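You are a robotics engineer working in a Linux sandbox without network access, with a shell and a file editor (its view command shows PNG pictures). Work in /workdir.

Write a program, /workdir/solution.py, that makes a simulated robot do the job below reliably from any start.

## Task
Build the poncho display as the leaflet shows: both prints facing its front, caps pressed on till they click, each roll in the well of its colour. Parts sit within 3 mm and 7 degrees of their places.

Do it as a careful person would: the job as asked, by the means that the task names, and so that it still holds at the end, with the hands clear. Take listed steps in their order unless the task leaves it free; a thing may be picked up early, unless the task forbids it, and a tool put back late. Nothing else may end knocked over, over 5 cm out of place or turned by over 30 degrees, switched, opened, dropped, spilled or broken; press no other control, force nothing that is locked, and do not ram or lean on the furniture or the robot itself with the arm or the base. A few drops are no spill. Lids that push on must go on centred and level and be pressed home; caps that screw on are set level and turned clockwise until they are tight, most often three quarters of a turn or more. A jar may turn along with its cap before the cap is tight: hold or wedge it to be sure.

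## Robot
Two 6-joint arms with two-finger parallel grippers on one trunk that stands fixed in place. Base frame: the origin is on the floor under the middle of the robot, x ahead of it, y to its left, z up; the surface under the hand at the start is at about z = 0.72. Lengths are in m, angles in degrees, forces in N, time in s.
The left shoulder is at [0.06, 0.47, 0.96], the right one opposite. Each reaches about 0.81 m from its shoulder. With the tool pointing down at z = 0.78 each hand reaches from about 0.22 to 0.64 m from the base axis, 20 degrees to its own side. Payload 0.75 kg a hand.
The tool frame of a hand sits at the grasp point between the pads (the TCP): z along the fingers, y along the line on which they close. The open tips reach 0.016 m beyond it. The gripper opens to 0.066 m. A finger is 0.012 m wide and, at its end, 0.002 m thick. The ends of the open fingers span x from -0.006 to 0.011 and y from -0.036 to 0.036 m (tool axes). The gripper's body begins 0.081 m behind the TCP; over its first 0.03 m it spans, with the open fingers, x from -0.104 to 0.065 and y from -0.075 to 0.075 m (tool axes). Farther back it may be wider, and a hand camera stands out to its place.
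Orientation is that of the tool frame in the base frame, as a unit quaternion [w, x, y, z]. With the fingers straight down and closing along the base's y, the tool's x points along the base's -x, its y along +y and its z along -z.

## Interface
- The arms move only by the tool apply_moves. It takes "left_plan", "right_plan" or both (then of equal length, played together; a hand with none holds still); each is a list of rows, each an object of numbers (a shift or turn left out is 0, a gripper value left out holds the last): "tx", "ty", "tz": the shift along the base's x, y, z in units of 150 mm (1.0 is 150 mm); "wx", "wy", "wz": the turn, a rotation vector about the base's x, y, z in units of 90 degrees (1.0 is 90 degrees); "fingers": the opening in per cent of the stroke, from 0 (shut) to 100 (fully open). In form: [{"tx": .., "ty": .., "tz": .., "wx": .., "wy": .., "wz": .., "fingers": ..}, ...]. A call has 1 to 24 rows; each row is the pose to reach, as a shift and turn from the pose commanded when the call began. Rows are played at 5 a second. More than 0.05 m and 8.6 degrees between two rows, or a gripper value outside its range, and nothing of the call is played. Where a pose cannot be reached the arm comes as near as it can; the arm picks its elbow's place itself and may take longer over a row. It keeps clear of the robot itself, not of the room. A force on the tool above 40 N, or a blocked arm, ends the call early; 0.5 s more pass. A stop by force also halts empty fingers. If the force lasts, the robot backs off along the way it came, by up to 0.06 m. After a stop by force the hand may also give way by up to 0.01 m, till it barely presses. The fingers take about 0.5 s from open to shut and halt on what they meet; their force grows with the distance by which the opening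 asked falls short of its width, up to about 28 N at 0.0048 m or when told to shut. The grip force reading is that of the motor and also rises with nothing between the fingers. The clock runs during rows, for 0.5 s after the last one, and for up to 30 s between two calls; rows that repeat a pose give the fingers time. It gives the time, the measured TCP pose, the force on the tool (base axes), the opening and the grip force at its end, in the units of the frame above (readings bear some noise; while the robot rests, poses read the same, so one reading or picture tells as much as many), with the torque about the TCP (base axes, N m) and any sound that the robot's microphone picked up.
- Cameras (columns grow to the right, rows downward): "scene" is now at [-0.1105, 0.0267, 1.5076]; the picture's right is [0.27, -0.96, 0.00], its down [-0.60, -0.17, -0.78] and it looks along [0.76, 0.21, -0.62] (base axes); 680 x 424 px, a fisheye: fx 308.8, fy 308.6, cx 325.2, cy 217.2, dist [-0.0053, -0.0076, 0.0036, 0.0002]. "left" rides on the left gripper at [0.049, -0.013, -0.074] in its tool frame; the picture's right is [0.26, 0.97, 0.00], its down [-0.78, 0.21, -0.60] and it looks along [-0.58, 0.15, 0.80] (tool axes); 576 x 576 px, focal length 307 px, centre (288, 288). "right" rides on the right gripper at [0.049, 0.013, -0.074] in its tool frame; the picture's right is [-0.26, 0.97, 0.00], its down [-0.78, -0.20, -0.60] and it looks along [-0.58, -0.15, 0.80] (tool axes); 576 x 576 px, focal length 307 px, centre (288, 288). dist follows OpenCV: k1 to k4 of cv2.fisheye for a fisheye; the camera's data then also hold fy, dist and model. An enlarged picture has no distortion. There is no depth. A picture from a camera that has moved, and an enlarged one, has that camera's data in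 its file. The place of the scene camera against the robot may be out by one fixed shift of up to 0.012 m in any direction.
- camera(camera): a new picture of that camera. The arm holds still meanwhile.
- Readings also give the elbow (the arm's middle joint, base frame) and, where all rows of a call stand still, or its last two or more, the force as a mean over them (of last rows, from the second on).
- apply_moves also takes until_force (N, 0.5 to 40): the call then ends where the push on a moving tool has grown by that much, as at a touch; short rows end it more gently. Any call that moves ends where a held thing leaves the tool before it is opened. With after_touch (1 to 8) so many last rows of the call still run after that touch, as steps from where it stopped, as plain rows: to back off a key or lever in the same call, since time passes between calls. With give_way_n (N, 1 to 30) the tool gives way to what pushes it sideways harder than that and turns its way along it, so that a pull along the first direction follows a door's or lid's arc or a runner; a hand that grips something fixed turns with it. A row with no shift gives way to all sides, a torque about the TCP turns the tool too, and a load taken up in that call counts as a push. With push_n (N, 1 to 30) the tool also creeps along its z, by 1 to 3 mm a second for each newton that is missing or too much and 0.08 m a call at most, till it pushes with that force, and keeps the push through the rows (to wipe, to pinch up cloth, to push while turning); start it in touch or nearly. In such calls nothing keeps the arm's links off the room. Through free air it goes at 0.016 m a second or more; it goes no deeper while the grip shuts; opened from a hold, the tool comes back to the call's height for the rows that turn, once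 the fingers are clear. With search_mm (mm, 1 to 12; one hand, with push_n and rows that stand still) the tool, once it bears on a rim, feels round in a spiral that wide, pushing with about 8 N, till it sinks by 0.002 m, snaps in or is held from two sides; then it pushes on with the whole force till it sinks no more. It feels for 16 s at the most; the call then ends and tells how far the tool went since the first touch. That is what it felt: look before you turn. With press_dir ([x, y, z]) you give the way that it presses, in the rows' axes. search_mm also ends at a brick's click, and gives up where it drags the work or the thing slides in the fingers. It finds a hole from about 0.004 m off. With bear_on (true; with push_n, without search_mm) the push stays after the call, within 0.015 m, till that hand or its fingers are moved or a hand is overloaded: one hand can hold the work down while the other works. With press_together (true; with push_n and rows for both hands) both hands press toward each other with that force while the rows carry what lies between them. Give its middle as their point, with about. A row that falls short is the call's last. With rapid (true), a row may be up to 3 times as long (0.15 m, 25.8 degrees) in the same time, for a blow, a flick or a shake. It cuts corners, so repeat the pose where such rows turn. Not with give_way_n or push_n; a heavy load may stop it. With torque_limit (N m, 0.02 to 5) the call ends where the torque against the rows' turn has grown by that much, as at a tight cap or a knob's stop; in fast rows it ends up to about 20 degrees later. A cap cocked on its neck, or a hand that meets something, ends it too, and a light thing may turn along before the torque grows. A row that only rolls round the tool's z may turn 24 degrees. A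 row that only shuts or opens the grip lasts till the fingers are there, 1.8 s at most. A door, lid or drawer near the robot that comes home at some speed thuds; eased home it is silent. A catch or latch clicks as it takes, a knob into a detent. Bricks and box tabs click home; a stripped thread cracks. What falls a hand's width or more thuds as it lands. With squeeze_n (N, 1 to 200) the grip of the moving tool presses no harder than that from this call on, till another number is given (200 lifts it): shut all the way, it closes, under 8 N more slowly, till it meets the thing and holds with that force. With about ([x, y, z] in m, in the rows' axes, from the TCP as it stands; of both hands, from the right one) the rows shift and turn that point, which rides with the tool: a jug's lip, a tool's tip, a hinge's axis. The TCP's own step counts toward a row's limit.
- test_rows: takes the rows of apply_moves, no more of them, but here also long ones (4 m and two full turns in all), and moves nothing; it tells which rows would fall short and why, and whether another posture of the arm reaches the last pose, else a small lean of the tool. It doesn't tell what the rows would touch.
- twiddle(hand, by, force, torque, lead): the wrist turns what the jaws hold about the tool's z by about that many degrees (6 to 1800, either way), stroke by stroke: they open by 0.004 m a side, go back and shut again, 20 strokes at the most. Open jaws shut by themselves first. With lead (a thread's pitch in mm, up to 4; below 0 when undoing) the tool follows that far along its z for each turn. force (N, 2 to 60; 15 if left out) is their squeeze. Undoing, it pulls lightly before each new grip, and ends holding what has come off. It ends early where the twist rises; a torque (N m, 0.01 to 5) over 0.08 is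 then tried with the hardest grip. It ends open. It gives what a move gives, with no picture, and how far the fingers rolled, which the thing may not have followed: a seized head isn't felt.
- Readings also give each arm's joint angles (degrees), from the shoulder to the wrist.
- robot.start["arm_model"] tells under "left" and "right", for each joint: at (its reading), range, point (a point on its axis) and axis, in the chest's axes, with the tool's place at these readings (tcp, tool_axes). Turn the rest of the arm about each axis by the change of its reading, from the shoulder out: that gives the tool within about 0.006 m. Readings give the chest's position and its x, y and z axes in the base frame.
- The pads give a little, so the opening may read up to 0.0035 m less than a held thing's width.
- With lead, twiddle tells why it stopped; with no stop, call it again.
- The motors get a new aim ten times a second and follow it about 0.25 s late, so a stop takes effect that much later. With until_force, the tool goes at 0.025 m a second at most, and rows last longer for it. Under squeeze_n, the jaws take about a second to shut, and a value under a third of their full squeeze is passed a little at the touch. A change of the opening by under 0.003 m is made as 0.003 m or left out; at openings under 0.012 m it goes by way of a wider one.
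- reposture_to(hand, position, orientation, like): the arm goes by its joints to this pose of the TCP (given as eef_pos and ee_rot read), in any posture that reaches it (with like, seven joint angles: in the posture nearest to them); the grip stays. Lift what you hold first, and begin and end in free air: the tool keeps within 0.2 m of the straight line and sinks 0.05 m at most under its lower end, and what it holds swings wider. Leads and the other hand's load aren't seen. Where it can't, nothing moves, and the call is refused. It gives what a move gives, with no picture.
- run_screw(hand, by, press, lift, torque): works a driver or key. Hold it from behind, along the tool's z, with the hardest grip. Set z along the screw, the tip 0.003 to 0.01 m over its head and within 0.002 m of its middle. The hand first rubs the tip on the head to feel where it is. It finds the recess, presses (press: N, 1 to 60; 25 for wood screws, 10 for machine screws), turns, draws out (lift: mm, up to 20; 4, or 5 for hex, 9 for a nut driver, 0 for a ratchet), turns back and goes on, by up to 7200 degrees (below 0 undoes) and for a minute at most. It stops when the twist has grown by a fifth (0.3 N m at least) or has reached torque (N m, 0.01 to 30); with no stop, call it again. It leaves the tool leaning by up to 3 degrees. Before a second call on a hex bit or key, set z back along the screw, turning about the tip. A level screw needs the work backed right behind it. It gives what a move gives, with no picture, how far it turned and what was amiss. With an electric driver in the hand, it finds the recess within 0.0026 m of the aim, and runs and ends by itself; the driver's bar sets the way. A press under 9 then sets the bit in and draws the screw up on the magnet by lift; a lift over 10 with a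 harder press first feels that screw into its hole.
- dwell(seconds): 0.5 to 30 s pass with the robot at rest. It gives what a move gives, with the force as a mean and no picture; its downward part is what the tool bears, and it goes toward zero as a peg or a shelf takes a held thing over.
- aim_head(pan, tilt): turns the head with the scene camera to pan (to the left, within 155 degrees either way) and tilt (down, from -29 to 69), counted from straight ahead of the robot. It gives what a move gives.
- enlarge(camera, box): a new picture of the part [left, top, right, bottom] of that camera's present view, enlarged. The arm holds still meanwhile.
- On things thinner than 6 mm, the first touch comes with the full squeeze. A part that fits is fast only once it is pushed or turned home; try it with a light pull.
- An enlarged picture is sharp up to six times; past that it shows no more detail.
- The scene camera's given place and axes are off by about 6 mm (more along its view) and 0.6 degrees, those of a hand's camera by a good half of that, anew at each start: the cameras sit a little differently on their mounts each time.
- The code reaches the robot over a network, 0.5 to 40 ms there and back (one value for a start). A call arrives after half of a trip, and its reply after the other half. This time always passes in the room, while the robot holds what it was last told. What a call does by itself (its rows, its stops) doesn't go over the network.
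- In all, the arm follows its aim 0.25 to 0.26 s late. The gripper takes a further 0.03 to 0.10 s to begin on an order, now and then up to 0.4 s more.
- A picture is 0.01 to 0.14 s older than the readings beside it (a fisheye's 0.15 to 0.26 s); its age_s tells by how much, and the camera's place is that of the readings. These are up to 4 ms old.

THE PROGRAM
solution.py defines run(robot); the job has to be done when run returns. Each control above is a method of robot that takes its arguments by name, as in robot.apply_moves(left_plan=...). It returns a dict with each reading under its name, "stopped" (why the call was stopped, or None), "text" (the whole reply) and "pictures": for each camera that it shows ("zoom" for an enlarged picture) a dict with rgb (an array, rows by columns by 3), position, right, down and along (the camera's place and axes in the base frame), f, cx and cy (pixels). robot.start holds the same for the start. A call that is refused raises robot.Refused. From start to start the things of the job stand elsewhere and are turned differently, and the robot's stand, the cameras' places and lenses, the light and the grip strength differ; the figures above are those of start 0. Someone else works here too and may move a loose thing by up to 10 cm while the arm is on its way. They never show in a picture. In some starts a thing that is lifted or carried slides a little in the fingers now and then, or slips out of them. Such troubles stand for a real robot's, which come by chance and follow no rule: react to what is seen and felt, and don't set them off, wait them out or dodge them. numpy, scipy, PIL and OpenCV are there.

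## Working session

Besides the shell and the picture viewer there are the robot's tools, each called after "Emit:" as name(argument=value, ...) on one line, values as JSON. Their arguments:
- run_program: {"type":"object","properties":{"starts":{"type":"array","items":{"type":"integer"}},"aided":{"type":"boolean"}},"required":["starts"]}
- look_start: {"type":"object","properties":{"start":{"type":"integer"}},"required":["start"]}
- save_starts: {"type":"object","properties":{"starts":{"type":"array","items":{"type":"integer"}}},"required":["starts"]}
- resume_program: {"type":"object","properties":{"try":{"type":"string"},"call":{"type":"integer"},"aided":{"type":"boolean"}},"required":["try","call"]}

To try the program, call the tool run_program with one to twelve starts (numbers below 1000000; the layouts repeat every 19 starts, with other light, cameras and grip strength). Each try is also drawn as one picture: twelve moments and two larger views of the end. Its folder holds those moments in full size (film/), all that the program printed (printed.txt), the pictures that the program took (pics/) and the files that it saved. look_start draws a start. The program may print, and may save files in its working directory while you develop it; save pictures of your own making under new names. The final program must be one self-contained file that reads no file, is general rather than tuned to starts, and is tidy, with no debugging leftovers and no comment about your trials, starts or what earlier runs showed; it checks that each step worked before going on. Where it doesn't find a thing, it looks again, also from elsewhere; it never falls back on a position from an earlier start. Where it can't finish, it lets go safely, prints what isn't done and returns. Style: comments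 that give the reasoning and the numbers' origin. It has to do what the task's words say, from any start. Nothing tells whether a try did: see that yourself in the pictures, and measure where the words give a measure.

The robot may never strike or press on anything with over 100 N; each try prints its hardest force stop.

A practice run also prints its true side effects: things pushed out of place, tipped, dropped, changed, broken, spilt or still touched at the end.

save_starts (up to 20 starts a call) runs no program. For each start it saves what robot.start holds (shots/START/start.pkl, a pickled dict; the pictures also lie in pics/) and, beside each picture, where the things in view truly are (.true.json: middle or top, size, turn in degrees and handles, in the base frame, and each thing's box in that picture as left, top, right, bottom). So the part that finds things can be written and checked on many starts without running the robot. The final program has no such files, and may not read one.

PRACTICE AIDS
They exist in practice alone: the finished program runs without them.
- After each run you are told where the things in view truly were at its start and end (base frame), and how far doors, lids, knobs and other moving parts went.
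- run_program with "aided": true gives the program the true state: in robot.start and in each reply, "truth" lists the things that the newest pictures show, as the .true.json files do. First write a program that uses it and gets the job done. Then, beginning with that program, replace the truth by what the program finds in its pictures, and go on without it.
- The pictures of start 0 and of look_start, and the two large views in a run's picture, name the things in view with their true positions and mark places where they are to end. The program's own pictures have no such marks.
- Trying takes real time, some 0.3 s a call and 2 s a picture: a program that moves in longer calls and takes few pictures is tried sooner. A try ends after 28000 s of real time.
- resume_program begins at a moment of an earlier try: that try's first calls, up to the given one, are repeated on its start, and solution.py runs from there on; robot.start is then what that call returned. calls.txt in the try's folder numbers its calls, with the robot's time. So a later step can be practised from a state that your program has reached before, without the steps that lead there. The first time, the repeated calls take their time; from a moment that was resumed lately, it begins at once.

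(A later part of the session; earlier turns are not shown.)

```bash
cd /workdir; ls; cat kin.py; cat vis0.py
```

```text
a1.py
a2.py
a5.py
a6.py
cal.pkl
e1.py
e2.py
e3.py
e4.py
e5.py
explib.py
kin.py
mont.py
pics
rect.py
runs
shots
solution.py
start0
use.sh
vis0.py
import numpy as np
from scipy.spatial.transform import Rotation as Rot
np.set_printoptions(precision=4, suppress=True, linewidth=170)
def rv(v): return Rot.from_rotvec(v).as_matrix()
def logr(R): return Rot.from_matrix(R).as_rotvec()
def quat(q): return Rot.from_quat([q[1], q[2], q[3], q[0]]).as_matrix()
def rx(a): c,s=np.cos(a),np.sin(a); return np.array([[1,0,0],[0,c,-s],[0,s,c]])
def ry(a): c,s=np.cos(a),np.sin(a); return np.array([[c,0,s],[0,1,0],[-s,0,c]])
def rz(a): c,s=np.cos(a),np.sin(a); return np.array([[c,-s,0],[s,c,0],[0,0,1]])
SG={'left':-1,'right':1}
def q6(q7): q=np.radians(q7); return q[[0,1,3,4,5,6]]
def fk(h,q,jac=False):
    s=SG[h]; S=np.array([.06,-s*.47,.96])
    R1=rz(s*q[0]); R2=R1@ry(q[1]); E=S+R2@[.06,0,.3]; R3=R2@ry(q[2]); W=E+R3@[0,0,.3]
    R4=R3@rz(s*q[3]); R5=R4@ry(q[4]); R6=R5@rz(s*q[5]); P=W+R6[:,2]*.2
    if not jac: return P,R6
    ax=[s*R1[:,2],R1[:,1],R1[:,1],s*R3[:,2],R4[:,1],s*R5[:,2]]; pt=[S,S,E,W,W,W]
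    return P,R6,np.array([np.r_[np.cross(a,P-p),a] for a,p in zip(ax,pt)]).T
def ik(h,p,R):
    s=SG[h]; S=np.array([.06,-s*.47,.96]); W=p-.2*R[:,2]-S
    a=np.arctan2(W[1],W[0]); r=np.hypot(W[0],W[1]); d=np.hypot(r,W[2]); L=np.hypot(.06,.3); off=np.arctan2(.06,.3)
    c=(d*d-L*L-.09)/(2*L*.3)
    if abs(c)>1: return None
    b=np.arccos(c); q2=np.arctan2(r,W[2])-np.arctan2(.3*np.sin(b),L+.3*np.cos(b))-off; q3=b+off
    M=(rz(a)@ry(q2+q3)).T@R
    q5=np.arccos(np.clip(M[2,2],-1,1)); q4=np.arctan2(M[1,2],M[0,2]); q6_=np.arctan2(M[2,1],-M[2,0])
    return np.array([s*a,q2,q3,s*q4,q5,s*q6_])
import numpy as np, cv2, pickle
from kin import *
def pose(R=np.eye(3), t=(0,0,0)):
    T=np.eye(4); T[:3,:3]=R; T[:3,3]=t; return T
def inv(T): return pose(T[:3,:3].T, -T[:3,:3].T@T[:3,3])
def app(T,P): return P@T[:3,:3].T+T[:3,3]
def twist(x): return pose(rv(x[3:]),x[:3])
class View:
    def __init__(s,pic):
        s.rgb=pic['rgb']; s.f=pic['f']; s.c=np.array([pic['cx'],pic['cy']])-.5
        U,_,V=np.linalg.svd(np.column_stack([pic['right'],pic['down'],pic['along']]))
        s.T=pose(U@V,pic['position']); s.img=cv2.GaussianBlur(s.rgb.astype(np.float32),(0,0),.8)
    def px(s,C): return C[:,:2]/C[:,2:]*s.f+s.c
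def seg(a,b,step=.003):
    a,b=np.array(a,float),np.array(b,float); L=np.linalg.norm(b-a); n=max(2,int(L/step))
    k=(np.arange(n)+.5)/n; k=.5+(k-.5)*max(.4,1-.003/L)
    return np.c_[a+k[:,None]*(b-a),np.tile((b-a)/L,(n,1))]
def loop(P,step=.003): return np.vstack([seg(P[i],P[(i+1)%len(P)],step) for i in range(len(P))])
def rect(x,y,w,h,z=0): return loop([(x-w/2,y-h/2,z),(x+w/2,y-h/2,z),(x+w/2,y+h/2,z),(x-w/2,y+h/2,z)])
def circ(x,y,z,r,n=36):
    a=np.arange(n)*2*np.pi/n; return np.c_[x+r*np.cos(a),y+r*np.sin(a),0*a+z,-np.sin(a),np.cos(a),0*a]
def plinth_edges(g=None):
    g=g if g is not None else G0
    return np.vstack([rect(0,0,.33,g[0])]+[circ((i-2.5)*g[1],g[2],g[10],g[3]) for i in range(6)]+[rect(s*g[4],g[5],g[6],g[6]) for s in(-1,1)]+[rect(0,g[7],g[8],g[9])])
G0=np.array([.144,.05,-.012,.0246,.14,.05,.023,-.058,.202,.006,0])
def measure(v,Tcb,E,reach,mask=None):
    C=app(Tcb,E[:,:3]); p=v.px(C); t=v.px(app(Tcb,E[:,:3]+1e-4*E[:,3:6]))-p; t/=np.linalg.norm(t,axis=1)[:,None]+1e-12
    n=np.c_[t[:,1],-t[:,0]]; h,w=v.rgb.shape[:2]
    ok=(C[:,2]>.02)&(p.min(1)>3)&(p[:,0]<w-4)&(p[:,1]<h-4)
    if mask is not None:
        pi=np.clip(p,0,[w-1,h-1]).astype(int); ok&=~mask[pi[:,1],pi[:,0]]
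    idx=np.flatnonzero(ok); p,n,t=p[idx],n[idx],t[idx]
    d=np.arange(-reach-2,reach+2.01,.5)
    prof=0
    for a in(-1.5,0,1.5):
        m=(p[:,None]+d[None,:,None]*n[:,None]+a*t[:,None]).astype(np.float32)
        prof=prof+cv2.remap(v.img,m[...,0],m[...,1],cv2.INTER_LINEAR,borderMode=cv2.BORDER_REPLICATE)/3
    g=np.linalg.norm(prof[:,4:]-prof[:,:-4],axis=2); d=d[2:-2]
    pk=(g[:,1:-1]>=g[:,:-2])&(g[:,1:-1]>g[:,2:])&(g[:,1:-1]>6)
    sc=np.where(pk,np.minimum(g[:,1:-1],30)*np.exp(-.5*(d[1:-1]/(.6*reach))**2),0)
    k=sc.argmax(1)+1; r=np.arange(len(k)); a,b,c=g[r,k-1],g[r,k],g[r,k+1]
    off=d[k]+.25*(a-c)/np.minimum(a-2*b+c,-1e-6)
    f=sc.max(1)>0
    return idx[f],(p+off[:,None]*n)[f],n[f],len(idx)
def coarse(v,Tcb,E,reach,mask=None):
    C=app(Tcb,E[:,:3]); p=v.px(C); t=v.px(app(Tcb,E[:,:3]+1e-4*E[:,3:6]))-p; t/=np.linalg.norm(t,axis=1)[:,None]+1e-12
    h,w=v.rgb.shape[:2]; ok=(C[:,2]>.02)&(p.min(1)>3)&(p[:,0]<w-4)&(p[:,1]<h-4); p,t=p[ok],t[ok]
    im=cv2.GaussianBlur(v.img,(0,0),1.5); gx,gy=cv2.Sobel(im,-1,1,0)/8,cv2.Sobel(im,-1,0,1)/8
    a,b=(gx*gx-gy*gy).sum(2),2*(gx*gy).sum(2); m=np.hypot(a,b)+6
    a,b=a/m,b/m
    if mask is not None: a[mask]=0;b[mask]=0
    a,b=np.pad(a,reach),np.pad(b,reach); S=0
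    for (x,y),(tx,ty) in zip(np.round(p).astype(int),t):
        S=S+a[y:y+2*reach+1,x:x+2*reach+1]*(ty*ty-tx*tx)-b[y:y+2*reach+1,x:x+2*reach+1]*2*tx*ty
    y,x=np.unravel_index(np.argmax(S),S.shape)
    c=np.r_[(p.mean(0)-v.c)/v.f,1]; c2=c+np.r_[(x-reach)/v.f,(y-reach)/v.f,0]
    w_=np.cross(c,c2)/np.linalg.norm(c)/np.linalg.norm(c2)
    return pose(rv(w_))@Tcb
def fit6(v,Tcb,E,mask=None,reaches=(10,10,6,6,4,3,2,2)):
    for r in reaches:
        idx,q,n,N=measure(v,Tcb,E,r,mask)
        for it in range(3):
            C=app(Tcb,E[idx,:3]); res=((q-v.px(C))*n).sum(1)
            g=np.c_[n,-(n*C[:,:2]).sum(1)/C[:,2]]*v.f/C[:,2:]
            J=np.c_[g,np.cross(C,g)]; w=1/(1+(res/(r/6))**2)
            x=np.linalg.solve(J.T@(J*w[:,None])+np.diag([1e4]*3+[4e2]*3),J.T@(w*res)); Tcb=twist(x)@Tcb
    return Tcb,(np.abs(res)<1).sum()/N,np.median(np.abs(res)),N
def draw(v,Tcb,E,col=(255,255,0),im=None):
    im=v.rgb.copy() if im is None else im
    C=app(Tcb,E[:,:3])
    for x,y in v.px(C[C[:,2]>.01]):
        if abs(x)<5000 and abs(y)<5000: cv2.circle(im,(int(round(x*16)),int(round(y*16))),10,col,-1,cv2.LINE_AA,4)
    return im
```

```bash
cd /workdir; cat explib.py; cat mont.py; ls shots/0 shots/0/pics; cat shots/0/pics/*scene*.true.json | head -c 6000
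```

```text
import numpy as np, cv2, pickle
from scipy.spatial.transform import Rotation as Rot
np.set_printoptions(precision=4, suppress=True, linewidth=160)
def quat(q): return Rot.from_quat([q[1], q[2], q[3], q[0]]).as_matrix()
def rv(v): return Rot.from_rotvec(v).as_matrix()
def logr(R): return Rot.from_matrix(R).as_rotvec()
def tool(heading, tilt, top=False):
    """heading: direction in which the fingers lean (deg), tilt from straight down; top: camera on the upper side"""
    R = np.diag([-1., 1, -1])
    if top: R = np.diag([1., -1, -1])
    return rv([0, 0, np.radians(heading)]) @ rv([0, -np.radians(tilt), 0]) @ R
class Bot:
    def __init__(s, robot):
        s.r = robot; s.last = robot.start; s.log = []
        s.p = {h: np.array(s.last[h + '_eef_pos']) for h in ('left', 'right')}
        s.R = {h: quat(s.last[h + '_ee_rot']) for h in ('left', 'right')}
    def pose(s, h): return np.array(s.last[h + '_eef_pos']), quat(s.last[h + '_ee_rot'])
    def note(s, r, tag=''):
        if 'left_eef_pos' in r: s.last = r
        return r
    def move(s, h, p=None, R=None, fingers=None, step=.04, hold=0, via=None, **kw):
        p0, R0 = s.p[h], s.R[h]
        p = p0 if p is None else np.array(p, float); R = R0 if R is None else R
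        w = logr(R @ R0.T)
        n = max(1, int(np.ceil(max(np.linalg.norm(p - p0) / step, np.degrees(np.linalg.norm(w)) / 8))))
        poses = [(p0 + (p - p0) * k / n, rv(w * k / n) @ R0) for k in range(1, n + 1)]
        poses += [poses[-1]] * hold
        while poses:
            part, poses = poses[:20], poses[20:]
            rows = []
            for a, A in part:
                t = (a - s.p[h]) / .15; ww = logr(A @ s.R[h].T) / (np.pi / 2)
                row = dict(zip('tx ty tz wx wy wz'.split(), map(float, [*t, *ww])))
                if fingers is not None: row['fingers'] = fingers
                rows.append(row)
            r = s.note(s.r.apply_moves(**{h + '_plan': rows}, **kw))
            s.p[h], s.R[h] = part[-1]
            if r['stopped']:
                print('STOP', r['stopped']); s.p[h], s.R[h] = s.pose(h); break
        return r
    def show(s, h, tag=''):
        p, R = s.pose(h); r = s.last
        print(tag, 't', r['time_s'], 'p', p, 'err mm', np.round((p - s.p[h]) * 1e3, 1), 'deg', np.round(np.degrees(logr(R @ s.R[h].T)), 1), 'F', r[h + '_ft_force'], 'T', r[h + '_wrist_torque'], 'w', r[h + '_grip_width'], r[h + '_grip_force'], 'q', r[h + '_joint angles'])
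    def extra(s):
        t = [l for l in s.last['text'].split('\n') if not l.startswith(('time_s', 'left', 'right', 'chest', 'head'))]
        if t: print('   text:', t)
    def pic(s, cam, box=None, tag=''):
        r = s.r.camera(camera=cam) if box is None else s.r.enlarge(camera=cam, box=box)
        pic = r['pictures'][cam if box is None else 'zoom']
        s.log.append(dict(cam=cam, box=box, tag=tag, pic=pic, truth=r.get('truth'), state={k: v for k, v in s.last.items() if k not in ('pictures', 'text', 'truth')}, cmd=(dict(s.p), dict(s.R))))
        return pic
    def save(s): pickle.dump(s.log, open('log.pkl', 'wb'))
def things(robot, name): return [t for t in robot.start['truth'] if name in t['name']]
def settle(b, h, p, R, n=3):
    """close the loop on the readings"""
    p = np.array(p, float)
    for k in range(n):
        q, Q = b.pose(h)
        b.move(h, b.p[h] + (p - q) * .8, rv(.8 * logr(R @ Q.T)) @ b.R[h])
def rx(a): c,s=np.cos(a),np.sin(a); return np.array([[1,0,0],[0,c,-s],[0,s,c]])
def ry(a): c,s=np.cos(a),np.sin(a); return np.array([[c,0,s],[0,1,0],[-s,0,c]])
def rz(a): c,s=np.cos(a),np.sin(a); return np.array([[c,-s,0],[s,c,0],[0,0,1]])
SG={'left':-1,'right':1}
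def q6(q7): q=np.radians(q7); return q[[0,1,3,4,5,6]]
def fk(h,q,jac=False):
    s=SG[h]; S=np.array([.06,-s*.47,.96])
    R1=rz(s*q[0]); R2=R1@ry(q[1]); E=S+R2@[.06,0,.3]; R3=R2@ry(q[2]); W=E+R3@[0,0,.3]
    R4=R3@rz(s*q[3]); R5=R4@ry(q[4]); R6=R5@rz(s*q[5]); P=W+R6[:,2]*.2
    if not jac: return P,R6
    ax=[s*R1[:,2],R1[:,1],R1[:,1],s*R3[:,2],R4[:,1],s*R5[:,2]]; pt=[S,S,E,W,W,W]
    return P,R6,np.array([np.r_[np.cross(a,P-p),a] for a,p in zip(ax,pt)]).T
def ik(h,p,R):
    s=SG[h]; S=np.array([.06,-s*.47,.96]); W=p-.2*R[:,2]-S
    a=np.arctan2(W[1],W[0]); r=np.hypot(W[0],W[1]); d=np.hypot(r,W[2]); L=np.hypot(.06,.3); off=np.arctan2(.06,.3)
    c=(d*d-L*L-.09)/(2*L*.3)
    if abs(c)>1: return None
    b=np.arccos(c); q2=np.arctan2(r,W[2])-np.arctan2(.3*np.sin(b),L+.3*np.cos(b))-off; q3=b+off
    M=(rz(a)@ry(q2+q3)).T@R
    q5=np.arccos(np.clip(M[2,2],-1,1)); q4=np.arctan2(M[1,2],M[0,2]); q6_=np.arctan2(M[2,1],-M[2,0])
    return np.array([s*a,q2,q3,s*q4,q5,s*q6_])
import sys, cv2, numpy as np
def mont(files, out, cols=2, size=None):
    ims=[]
    for f in files:
        im=cv2.imread(f) if isinstance(f,str) else f
        if size: 
            s=size/max(im.shape[:2]); im=cv2.resize(im,None,fx=s,fy=s,interpolation=cv2.INTER_AREA)
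        im=im.copy()
        if isinstance(f,str): cv2.putText(im,f.split('/')[-1][:-4],(3,14),0,0.5,(0,255,255),1)
        ims.append(im)
    h=max(i.shape[0] for i in ims); w=max(i.shape[1] for i in ims)
    rows=(len(ims)+cols-1)//cols
    g=np.zeros((rows*h,cols*w,3),np.uint8)
    for k,i in enumerate(ims):
        g[k//cols*h:k//cols*h+i.shape[0],k%cols*w:k%cols*w+i.shape[1]]=i
    cv2.imwrite(out,g)
if __name__=='__main__':
    mont(sys.argv[3:],'/workdir/pics/m.png',int(sys.argv[1]),int(sys.argv[2]) or None)
shots/0:
pics
start.pkl

shots/0/pics:
000_left.json
000_left.png
000_left.true.json
000_right.json
000_right.png
000_right.true.json
000_scene.json
000_scene.png
000_scene.true.json
{"time_s": 0.0, "things": [{"name": "display plinth", "centre": [0.493, 0.007, 0.749], "size": [0.33, 0.144, 0.04], "yaw": 82.0, "tilt": 0, "foot_top_z": [0.729, 0.769], "box": [324, 253, 439, 327]}, {"name": "display sign", "centre": [0.453, -0.233, 0.797], "size": [0.272, 0.005, 0.136], "yaw": 179.0, "tilt": 0, "foot_top_z": [0.729, 0.865], "box": [446, 256, 475, 354]}, {"name": "shelf strip", "centre": [0.335, -0.012, 0.749], "size": [0.2, 0.005, 0.04], "yaw": -91.0, "tilt": 0, "foot_top_z": [0.729, 0.769], "box": [345, 317, 418, 345]}, {"name": "grooved post", "centre": [0.527, -0.314, 0.812], "size": [0.022, 0.022, 0.167], "yaw": 179.0, "tilt": 0, "foot_top_z": [0.729, 0.896], "box": [473, 264, 491, 301]}, {"name": "grooved post", "centre": [0.442, -0.313, 0.812], "size": [0.022, 0.022, 0.167], "yaw": 179.0, "tilt": 0, "foot_top_z": [0.729, 0.896], "box": [474, 285, 501, 324]}, {"name": "red poncho roll", "centre": [0.353, 0.228, 0.776], "size": [0.038, 0.038, 0.095], "yaw": -91.0, "tilt": 0, "foot_top_z": [0.729, 0.824], "box": [291, 290, 307, 317]}, {"name": "orange poncho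 roll", "centre": [0.533, 0.226, 0.776], "size": [0.038, 0.038, 0.095], "yaw": -91.0, "tilt": 0, "foot_top_z": [0.729, 0.824], "box": [311, 247, 324, 273]}, {"name": "yellow poncho roll", "centre": [0.443, 0.227, 0.776], "size": [0.038, 0.038, 0.095], "yaw": -91.0, "tilt": 0, "foot_top_z": [0.729, 0.824], "box": [302, 266, 316, 294]}, {"name": "green poncho roll", "centre": [0.355, 0.318, 0.776], "size": [0.038, 0.038, 0.095], "yaw": -91.0, "tilt": 0, "foot_top_z": [0.729, 0.824], "box": [261, 281, 279, 310]}, {"name": "blue poncho roll", "centre": [0.534, 0.316, 0.776], "size": [0.038, 0.038, 0.095], "yaw": -91.0, "tilt": 0, "foot_top_z": [0.729, 0.824], "box": [284, 240, 298, 266]}, {"name": "purple poncho roll", "centre": [0.445, 0.317, 0.776], "size": [0.038, 0.038, 0.095], "yaw": -91.0, "tilt": 0, "foot_top_z": [0.729, 0.824], "box": [274, 261, 289, 287]}, {"name": "drop cap", "centre": [0.347, -0.297, 0.746], "size": [0.031, 0.03, 0.034], "yaw": 89.0, "tilt": 0, "foot_top_z": [0.729, 0.763], "box": [467, 339, 480, 352]}, {"name": "drop cap", "centre": [0.363, -0.356, 0.746], "size": [0.031, 0.03, 0.034], "yaw": 109.0, "tilt": 0, "foot_top_z": [0.729, 0.763], "box": [485, 336, 497, 349]}, {"name": "grey parts board", "centre": [0.45, -0.013, 0.733], "size": [0.84, 0.34, 0.027], "yaw": -91.0, "tilt": 0, "foot_top_z": [0.72, 0.747], "box": [234, 238, 529, 389]}]}
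```

```bash
cd /workdir; ls start0/pics runs/003_start1/pics runs/004_start5/pics runs/007_start13/pics; python3 -c "
import pickle
s=pickle.load(open('shots/0/start.pkl','rb'))
print(s.keys()); print(s['text'][:1500])
for k,v in s['pictures'].items(): print(k,{a:(b if a!='rgb' else b.shape) for a,b in v.items()})
print(s['arm_model']['right'])
"
```

```text
runs/003_start1/pics:
000_left.json
000_left.png
000_right.json
000_right.png
000_scene.json
000_scene.png
003_scene.json
003_scene.png
004_zoom.json
004_zoom.png
005_zoom.json
005_zoom.png
006_zoom.json
006_zoom.png
007_zoom.json
007_zoom.png
008_zoom.json
008_zoom.png
009_zoom.json
009_zoom.png
010_zoom.json
010_zoom.png
011_zoom.json
011_zoom.png
012_zoom.json
012_zoom.png

runs/004_start5/pics:
000_left.json
000_left.png
000_right.json
000_right.png
000_scene.json
000_scene.png
005_scene.json
005_scene.png
006_zoom.json
006_zoom.png
007_zoom.json
007_zoom.png
009_right.json
009_right.png
010_zoom.json
010_zoom.png
012_right.json
012_right.png
013_zoom.json
013_zoom.png
016_right.json
016_right.png
017_zoom.json
017_zoom.png
019_right.json
019_right.png
020_zoom.json
020_zoom.png
025_right.json
025_right.png
026_zoom.json
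026_zoom.png
028_right.json
028_right.png
029_zoom.json
029_zoom.png
033_right.json
033_right.png
034_zoom.json
034_zoom.png
035_zoom.json
035_zoom.png

runs/007_start13/pics:
000_left.json
000_left.png
000_right.json
000_right.png
000_scene.json
000_scene.png
272_scene.json
272_scene.png
274_zoom.json
274_zoom.png
275_right.json
275_right.png
277_zoom.json
277_zoom.png
278_right.json
278_right.png
282_zoom.json
282_zoom.png
283_right.json
283_right.png
285_zoom.json
285_zoom.png
286_right.json
286_right.png

start0/pics:
000_left.json
000_left.png
000_right.json
000_right.png
000_scene.json
000_scene.png
dict_keys(['stopped', 'text', 'time_s', 'left_eef_pos', 'left_ee_rot', 'left_ft_force', 'left_wrist_torque', 'left_grip_width', 'left_grip_force', 'left_joint angles', 'left_elbow', 'right_eef_pos', 'right_ee_rot', 'right_ft_force', 'right_wrist_torque', 'right_grip_width', 'right_grip_force', 'right_joint angles', 'right_elbow', 'chest position', 'chest axes', 'head pan, tilt', 'pictures', 'arm_model'])
time_s: 0.0
left_eef_pos: [0.2777, 0.0797, 1.0752]
left_ee_rot: [-0.004, 0.002, 1.0, 0.007]
left_ft_force: [-0.5, 0.1, -0.9]
left_wrist_torque: [-0.05, 0.03, -0.02]
left_grip_width: 0.0659
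left_grip_force: 0.1
left_joint angles: [60.9, 19.1, 0.0, 61.1, 0.0, 100.7, 60.6]
left_elbow: [0.1351, 0.335, 1.224]
right_eef_pos: [0.3105, -0.1689, 1.0533]
right_ee_rot: [-0.004, -0.003, 1.0, -0.004]
right_ft_force: [0.3, -0.1, -0.5]
right_wrist_torque: [0.02, 0.0, -0.01]
right_grip_width: 0.0659
right_grip_force: 0.1
right_joint angles: [50.2, 6.7, 0.0, 82.9, 0.0, 91.1, 49.9]
right_elbow: [0.1199, -0.3978, 1.251]
chest position: [0.0, -0.0001, 0.9601]
chest axes: [[1.0, 0.0004, 0.0], [-0.0004, 1.0, 0.0], [0.0, 0.0, 1.0]]
head pan, tilt: [15.5, 38.4]
scene {'position': array([-0.1105,  0.0267,  1.5076]), 'right': array([ 0.2669, -0.9637,  0.    ]), 'down': array([-0.5985, -0.1657, -0.7838]), 'along': array([ 0.7554,  0.2092, -0.621 ]), 'f': 308.8, 'cx': 325.2, 'cy': 217.2, 'fy': 308.6, 'dist': array([-0.0053, -0.0076,  0.0036,  0.0002]), 'model': 'fisheye', 'age_s': 0.234, 'rgb': (424, 680, 3)}
right {'position': array([ 0.2618, -0.1557,  1.1272]), 'right': array([ 0.2512,  0.9678, -0.0122]), 'down': array([ 0.7812, -0.1953,  0.593 ]), 'along': array([ 0.5716, -0.1584, -0.8051]), 'f': 306.6, 'cx': 288.0, 'cy': 288.0, 'age_s': 0.097, 'rgb': (576, 576, 3)}
left {'position': array([0.2289, 0.0641, 1.1492]), 'right': array([-0.2521,  0.9675,  0.0147]), 'down': array([0.7806, 0.1944, 0.594 ]), 'along': array([ 0.5719,  0.1613, -0.8043]), 'f': 306.6, 'cx': 288.0, 'cy': 288.0, 'age_s': 0.071, 'rgb': (576, 576, 3)}
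{'at': [50.23, 6.66, 0.0, 82.95, 0.03, 91.13, 49.89], 'range': [[-175.0, 175.0], [-104.0, 70.0], [0.0, 0.0], [2.0, 178.0], [-175.0, 175.0], [-105.0, 126.0], [-175.0, 175.0]], 'point': [[0.06, -0.47, -0.0481], [0.06, -0.47, 0.0], [0.06, -0.47, 0.0], [0.1201, -0.3978, 0.2911], [0.248, -0.2441, 0.2925], [0.312, -0.1672, 0.2932], [0.3111, -0.1682, 0.1884]], 'axis': [[0.0, 0.0, 1.0], [-0.7686, 0.6397, 0.0], [0.0, 0.0, 0.0], [-0.7686, 0.6397, 0.0], [0.6397, 0.7686, 0.0069], [-0.7686, 0.6397, 0.0005], [-0.0086, -0.0096, -0.9999]], 'slides': [False, False, False, False, False, False, False], 'tcp': [0.3103, -0.1691, 0.0934], 'tool_axes': [[-1.0, -0.0051, 0.0079], [-0.0052, 0.9999, -0.0095], [-0.0078, -0.0095, -0.9999]]}
```

View /workdir/start0/pics/000_scene.png

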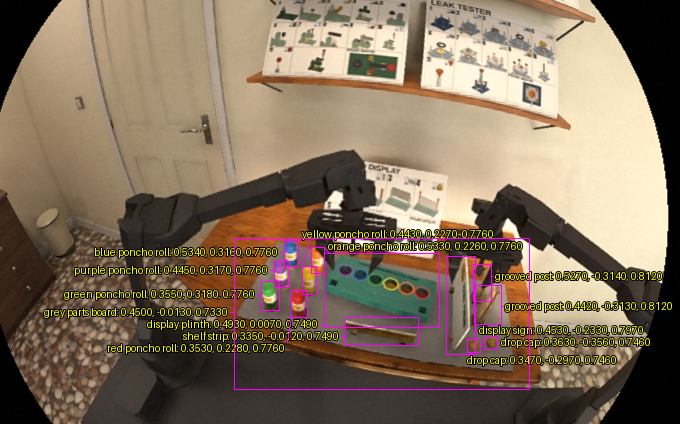

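```bash
cd /workdir; python3 mont.py 3 520 runs/003_start1/pics/00[4-9]_zoom.png runs/003_start1/pics/01[0-2]_zoom.png; cp pics/m.png pics/m1.png; python3 mont.py 4 400 runs/004_start5/pics/0{06,07,10,13,17,20,26,29,34,35}_zoom.png runs/004_start5/pics/0{09,12,16,25,28,33}_right.png
```

```text
(no output)
```

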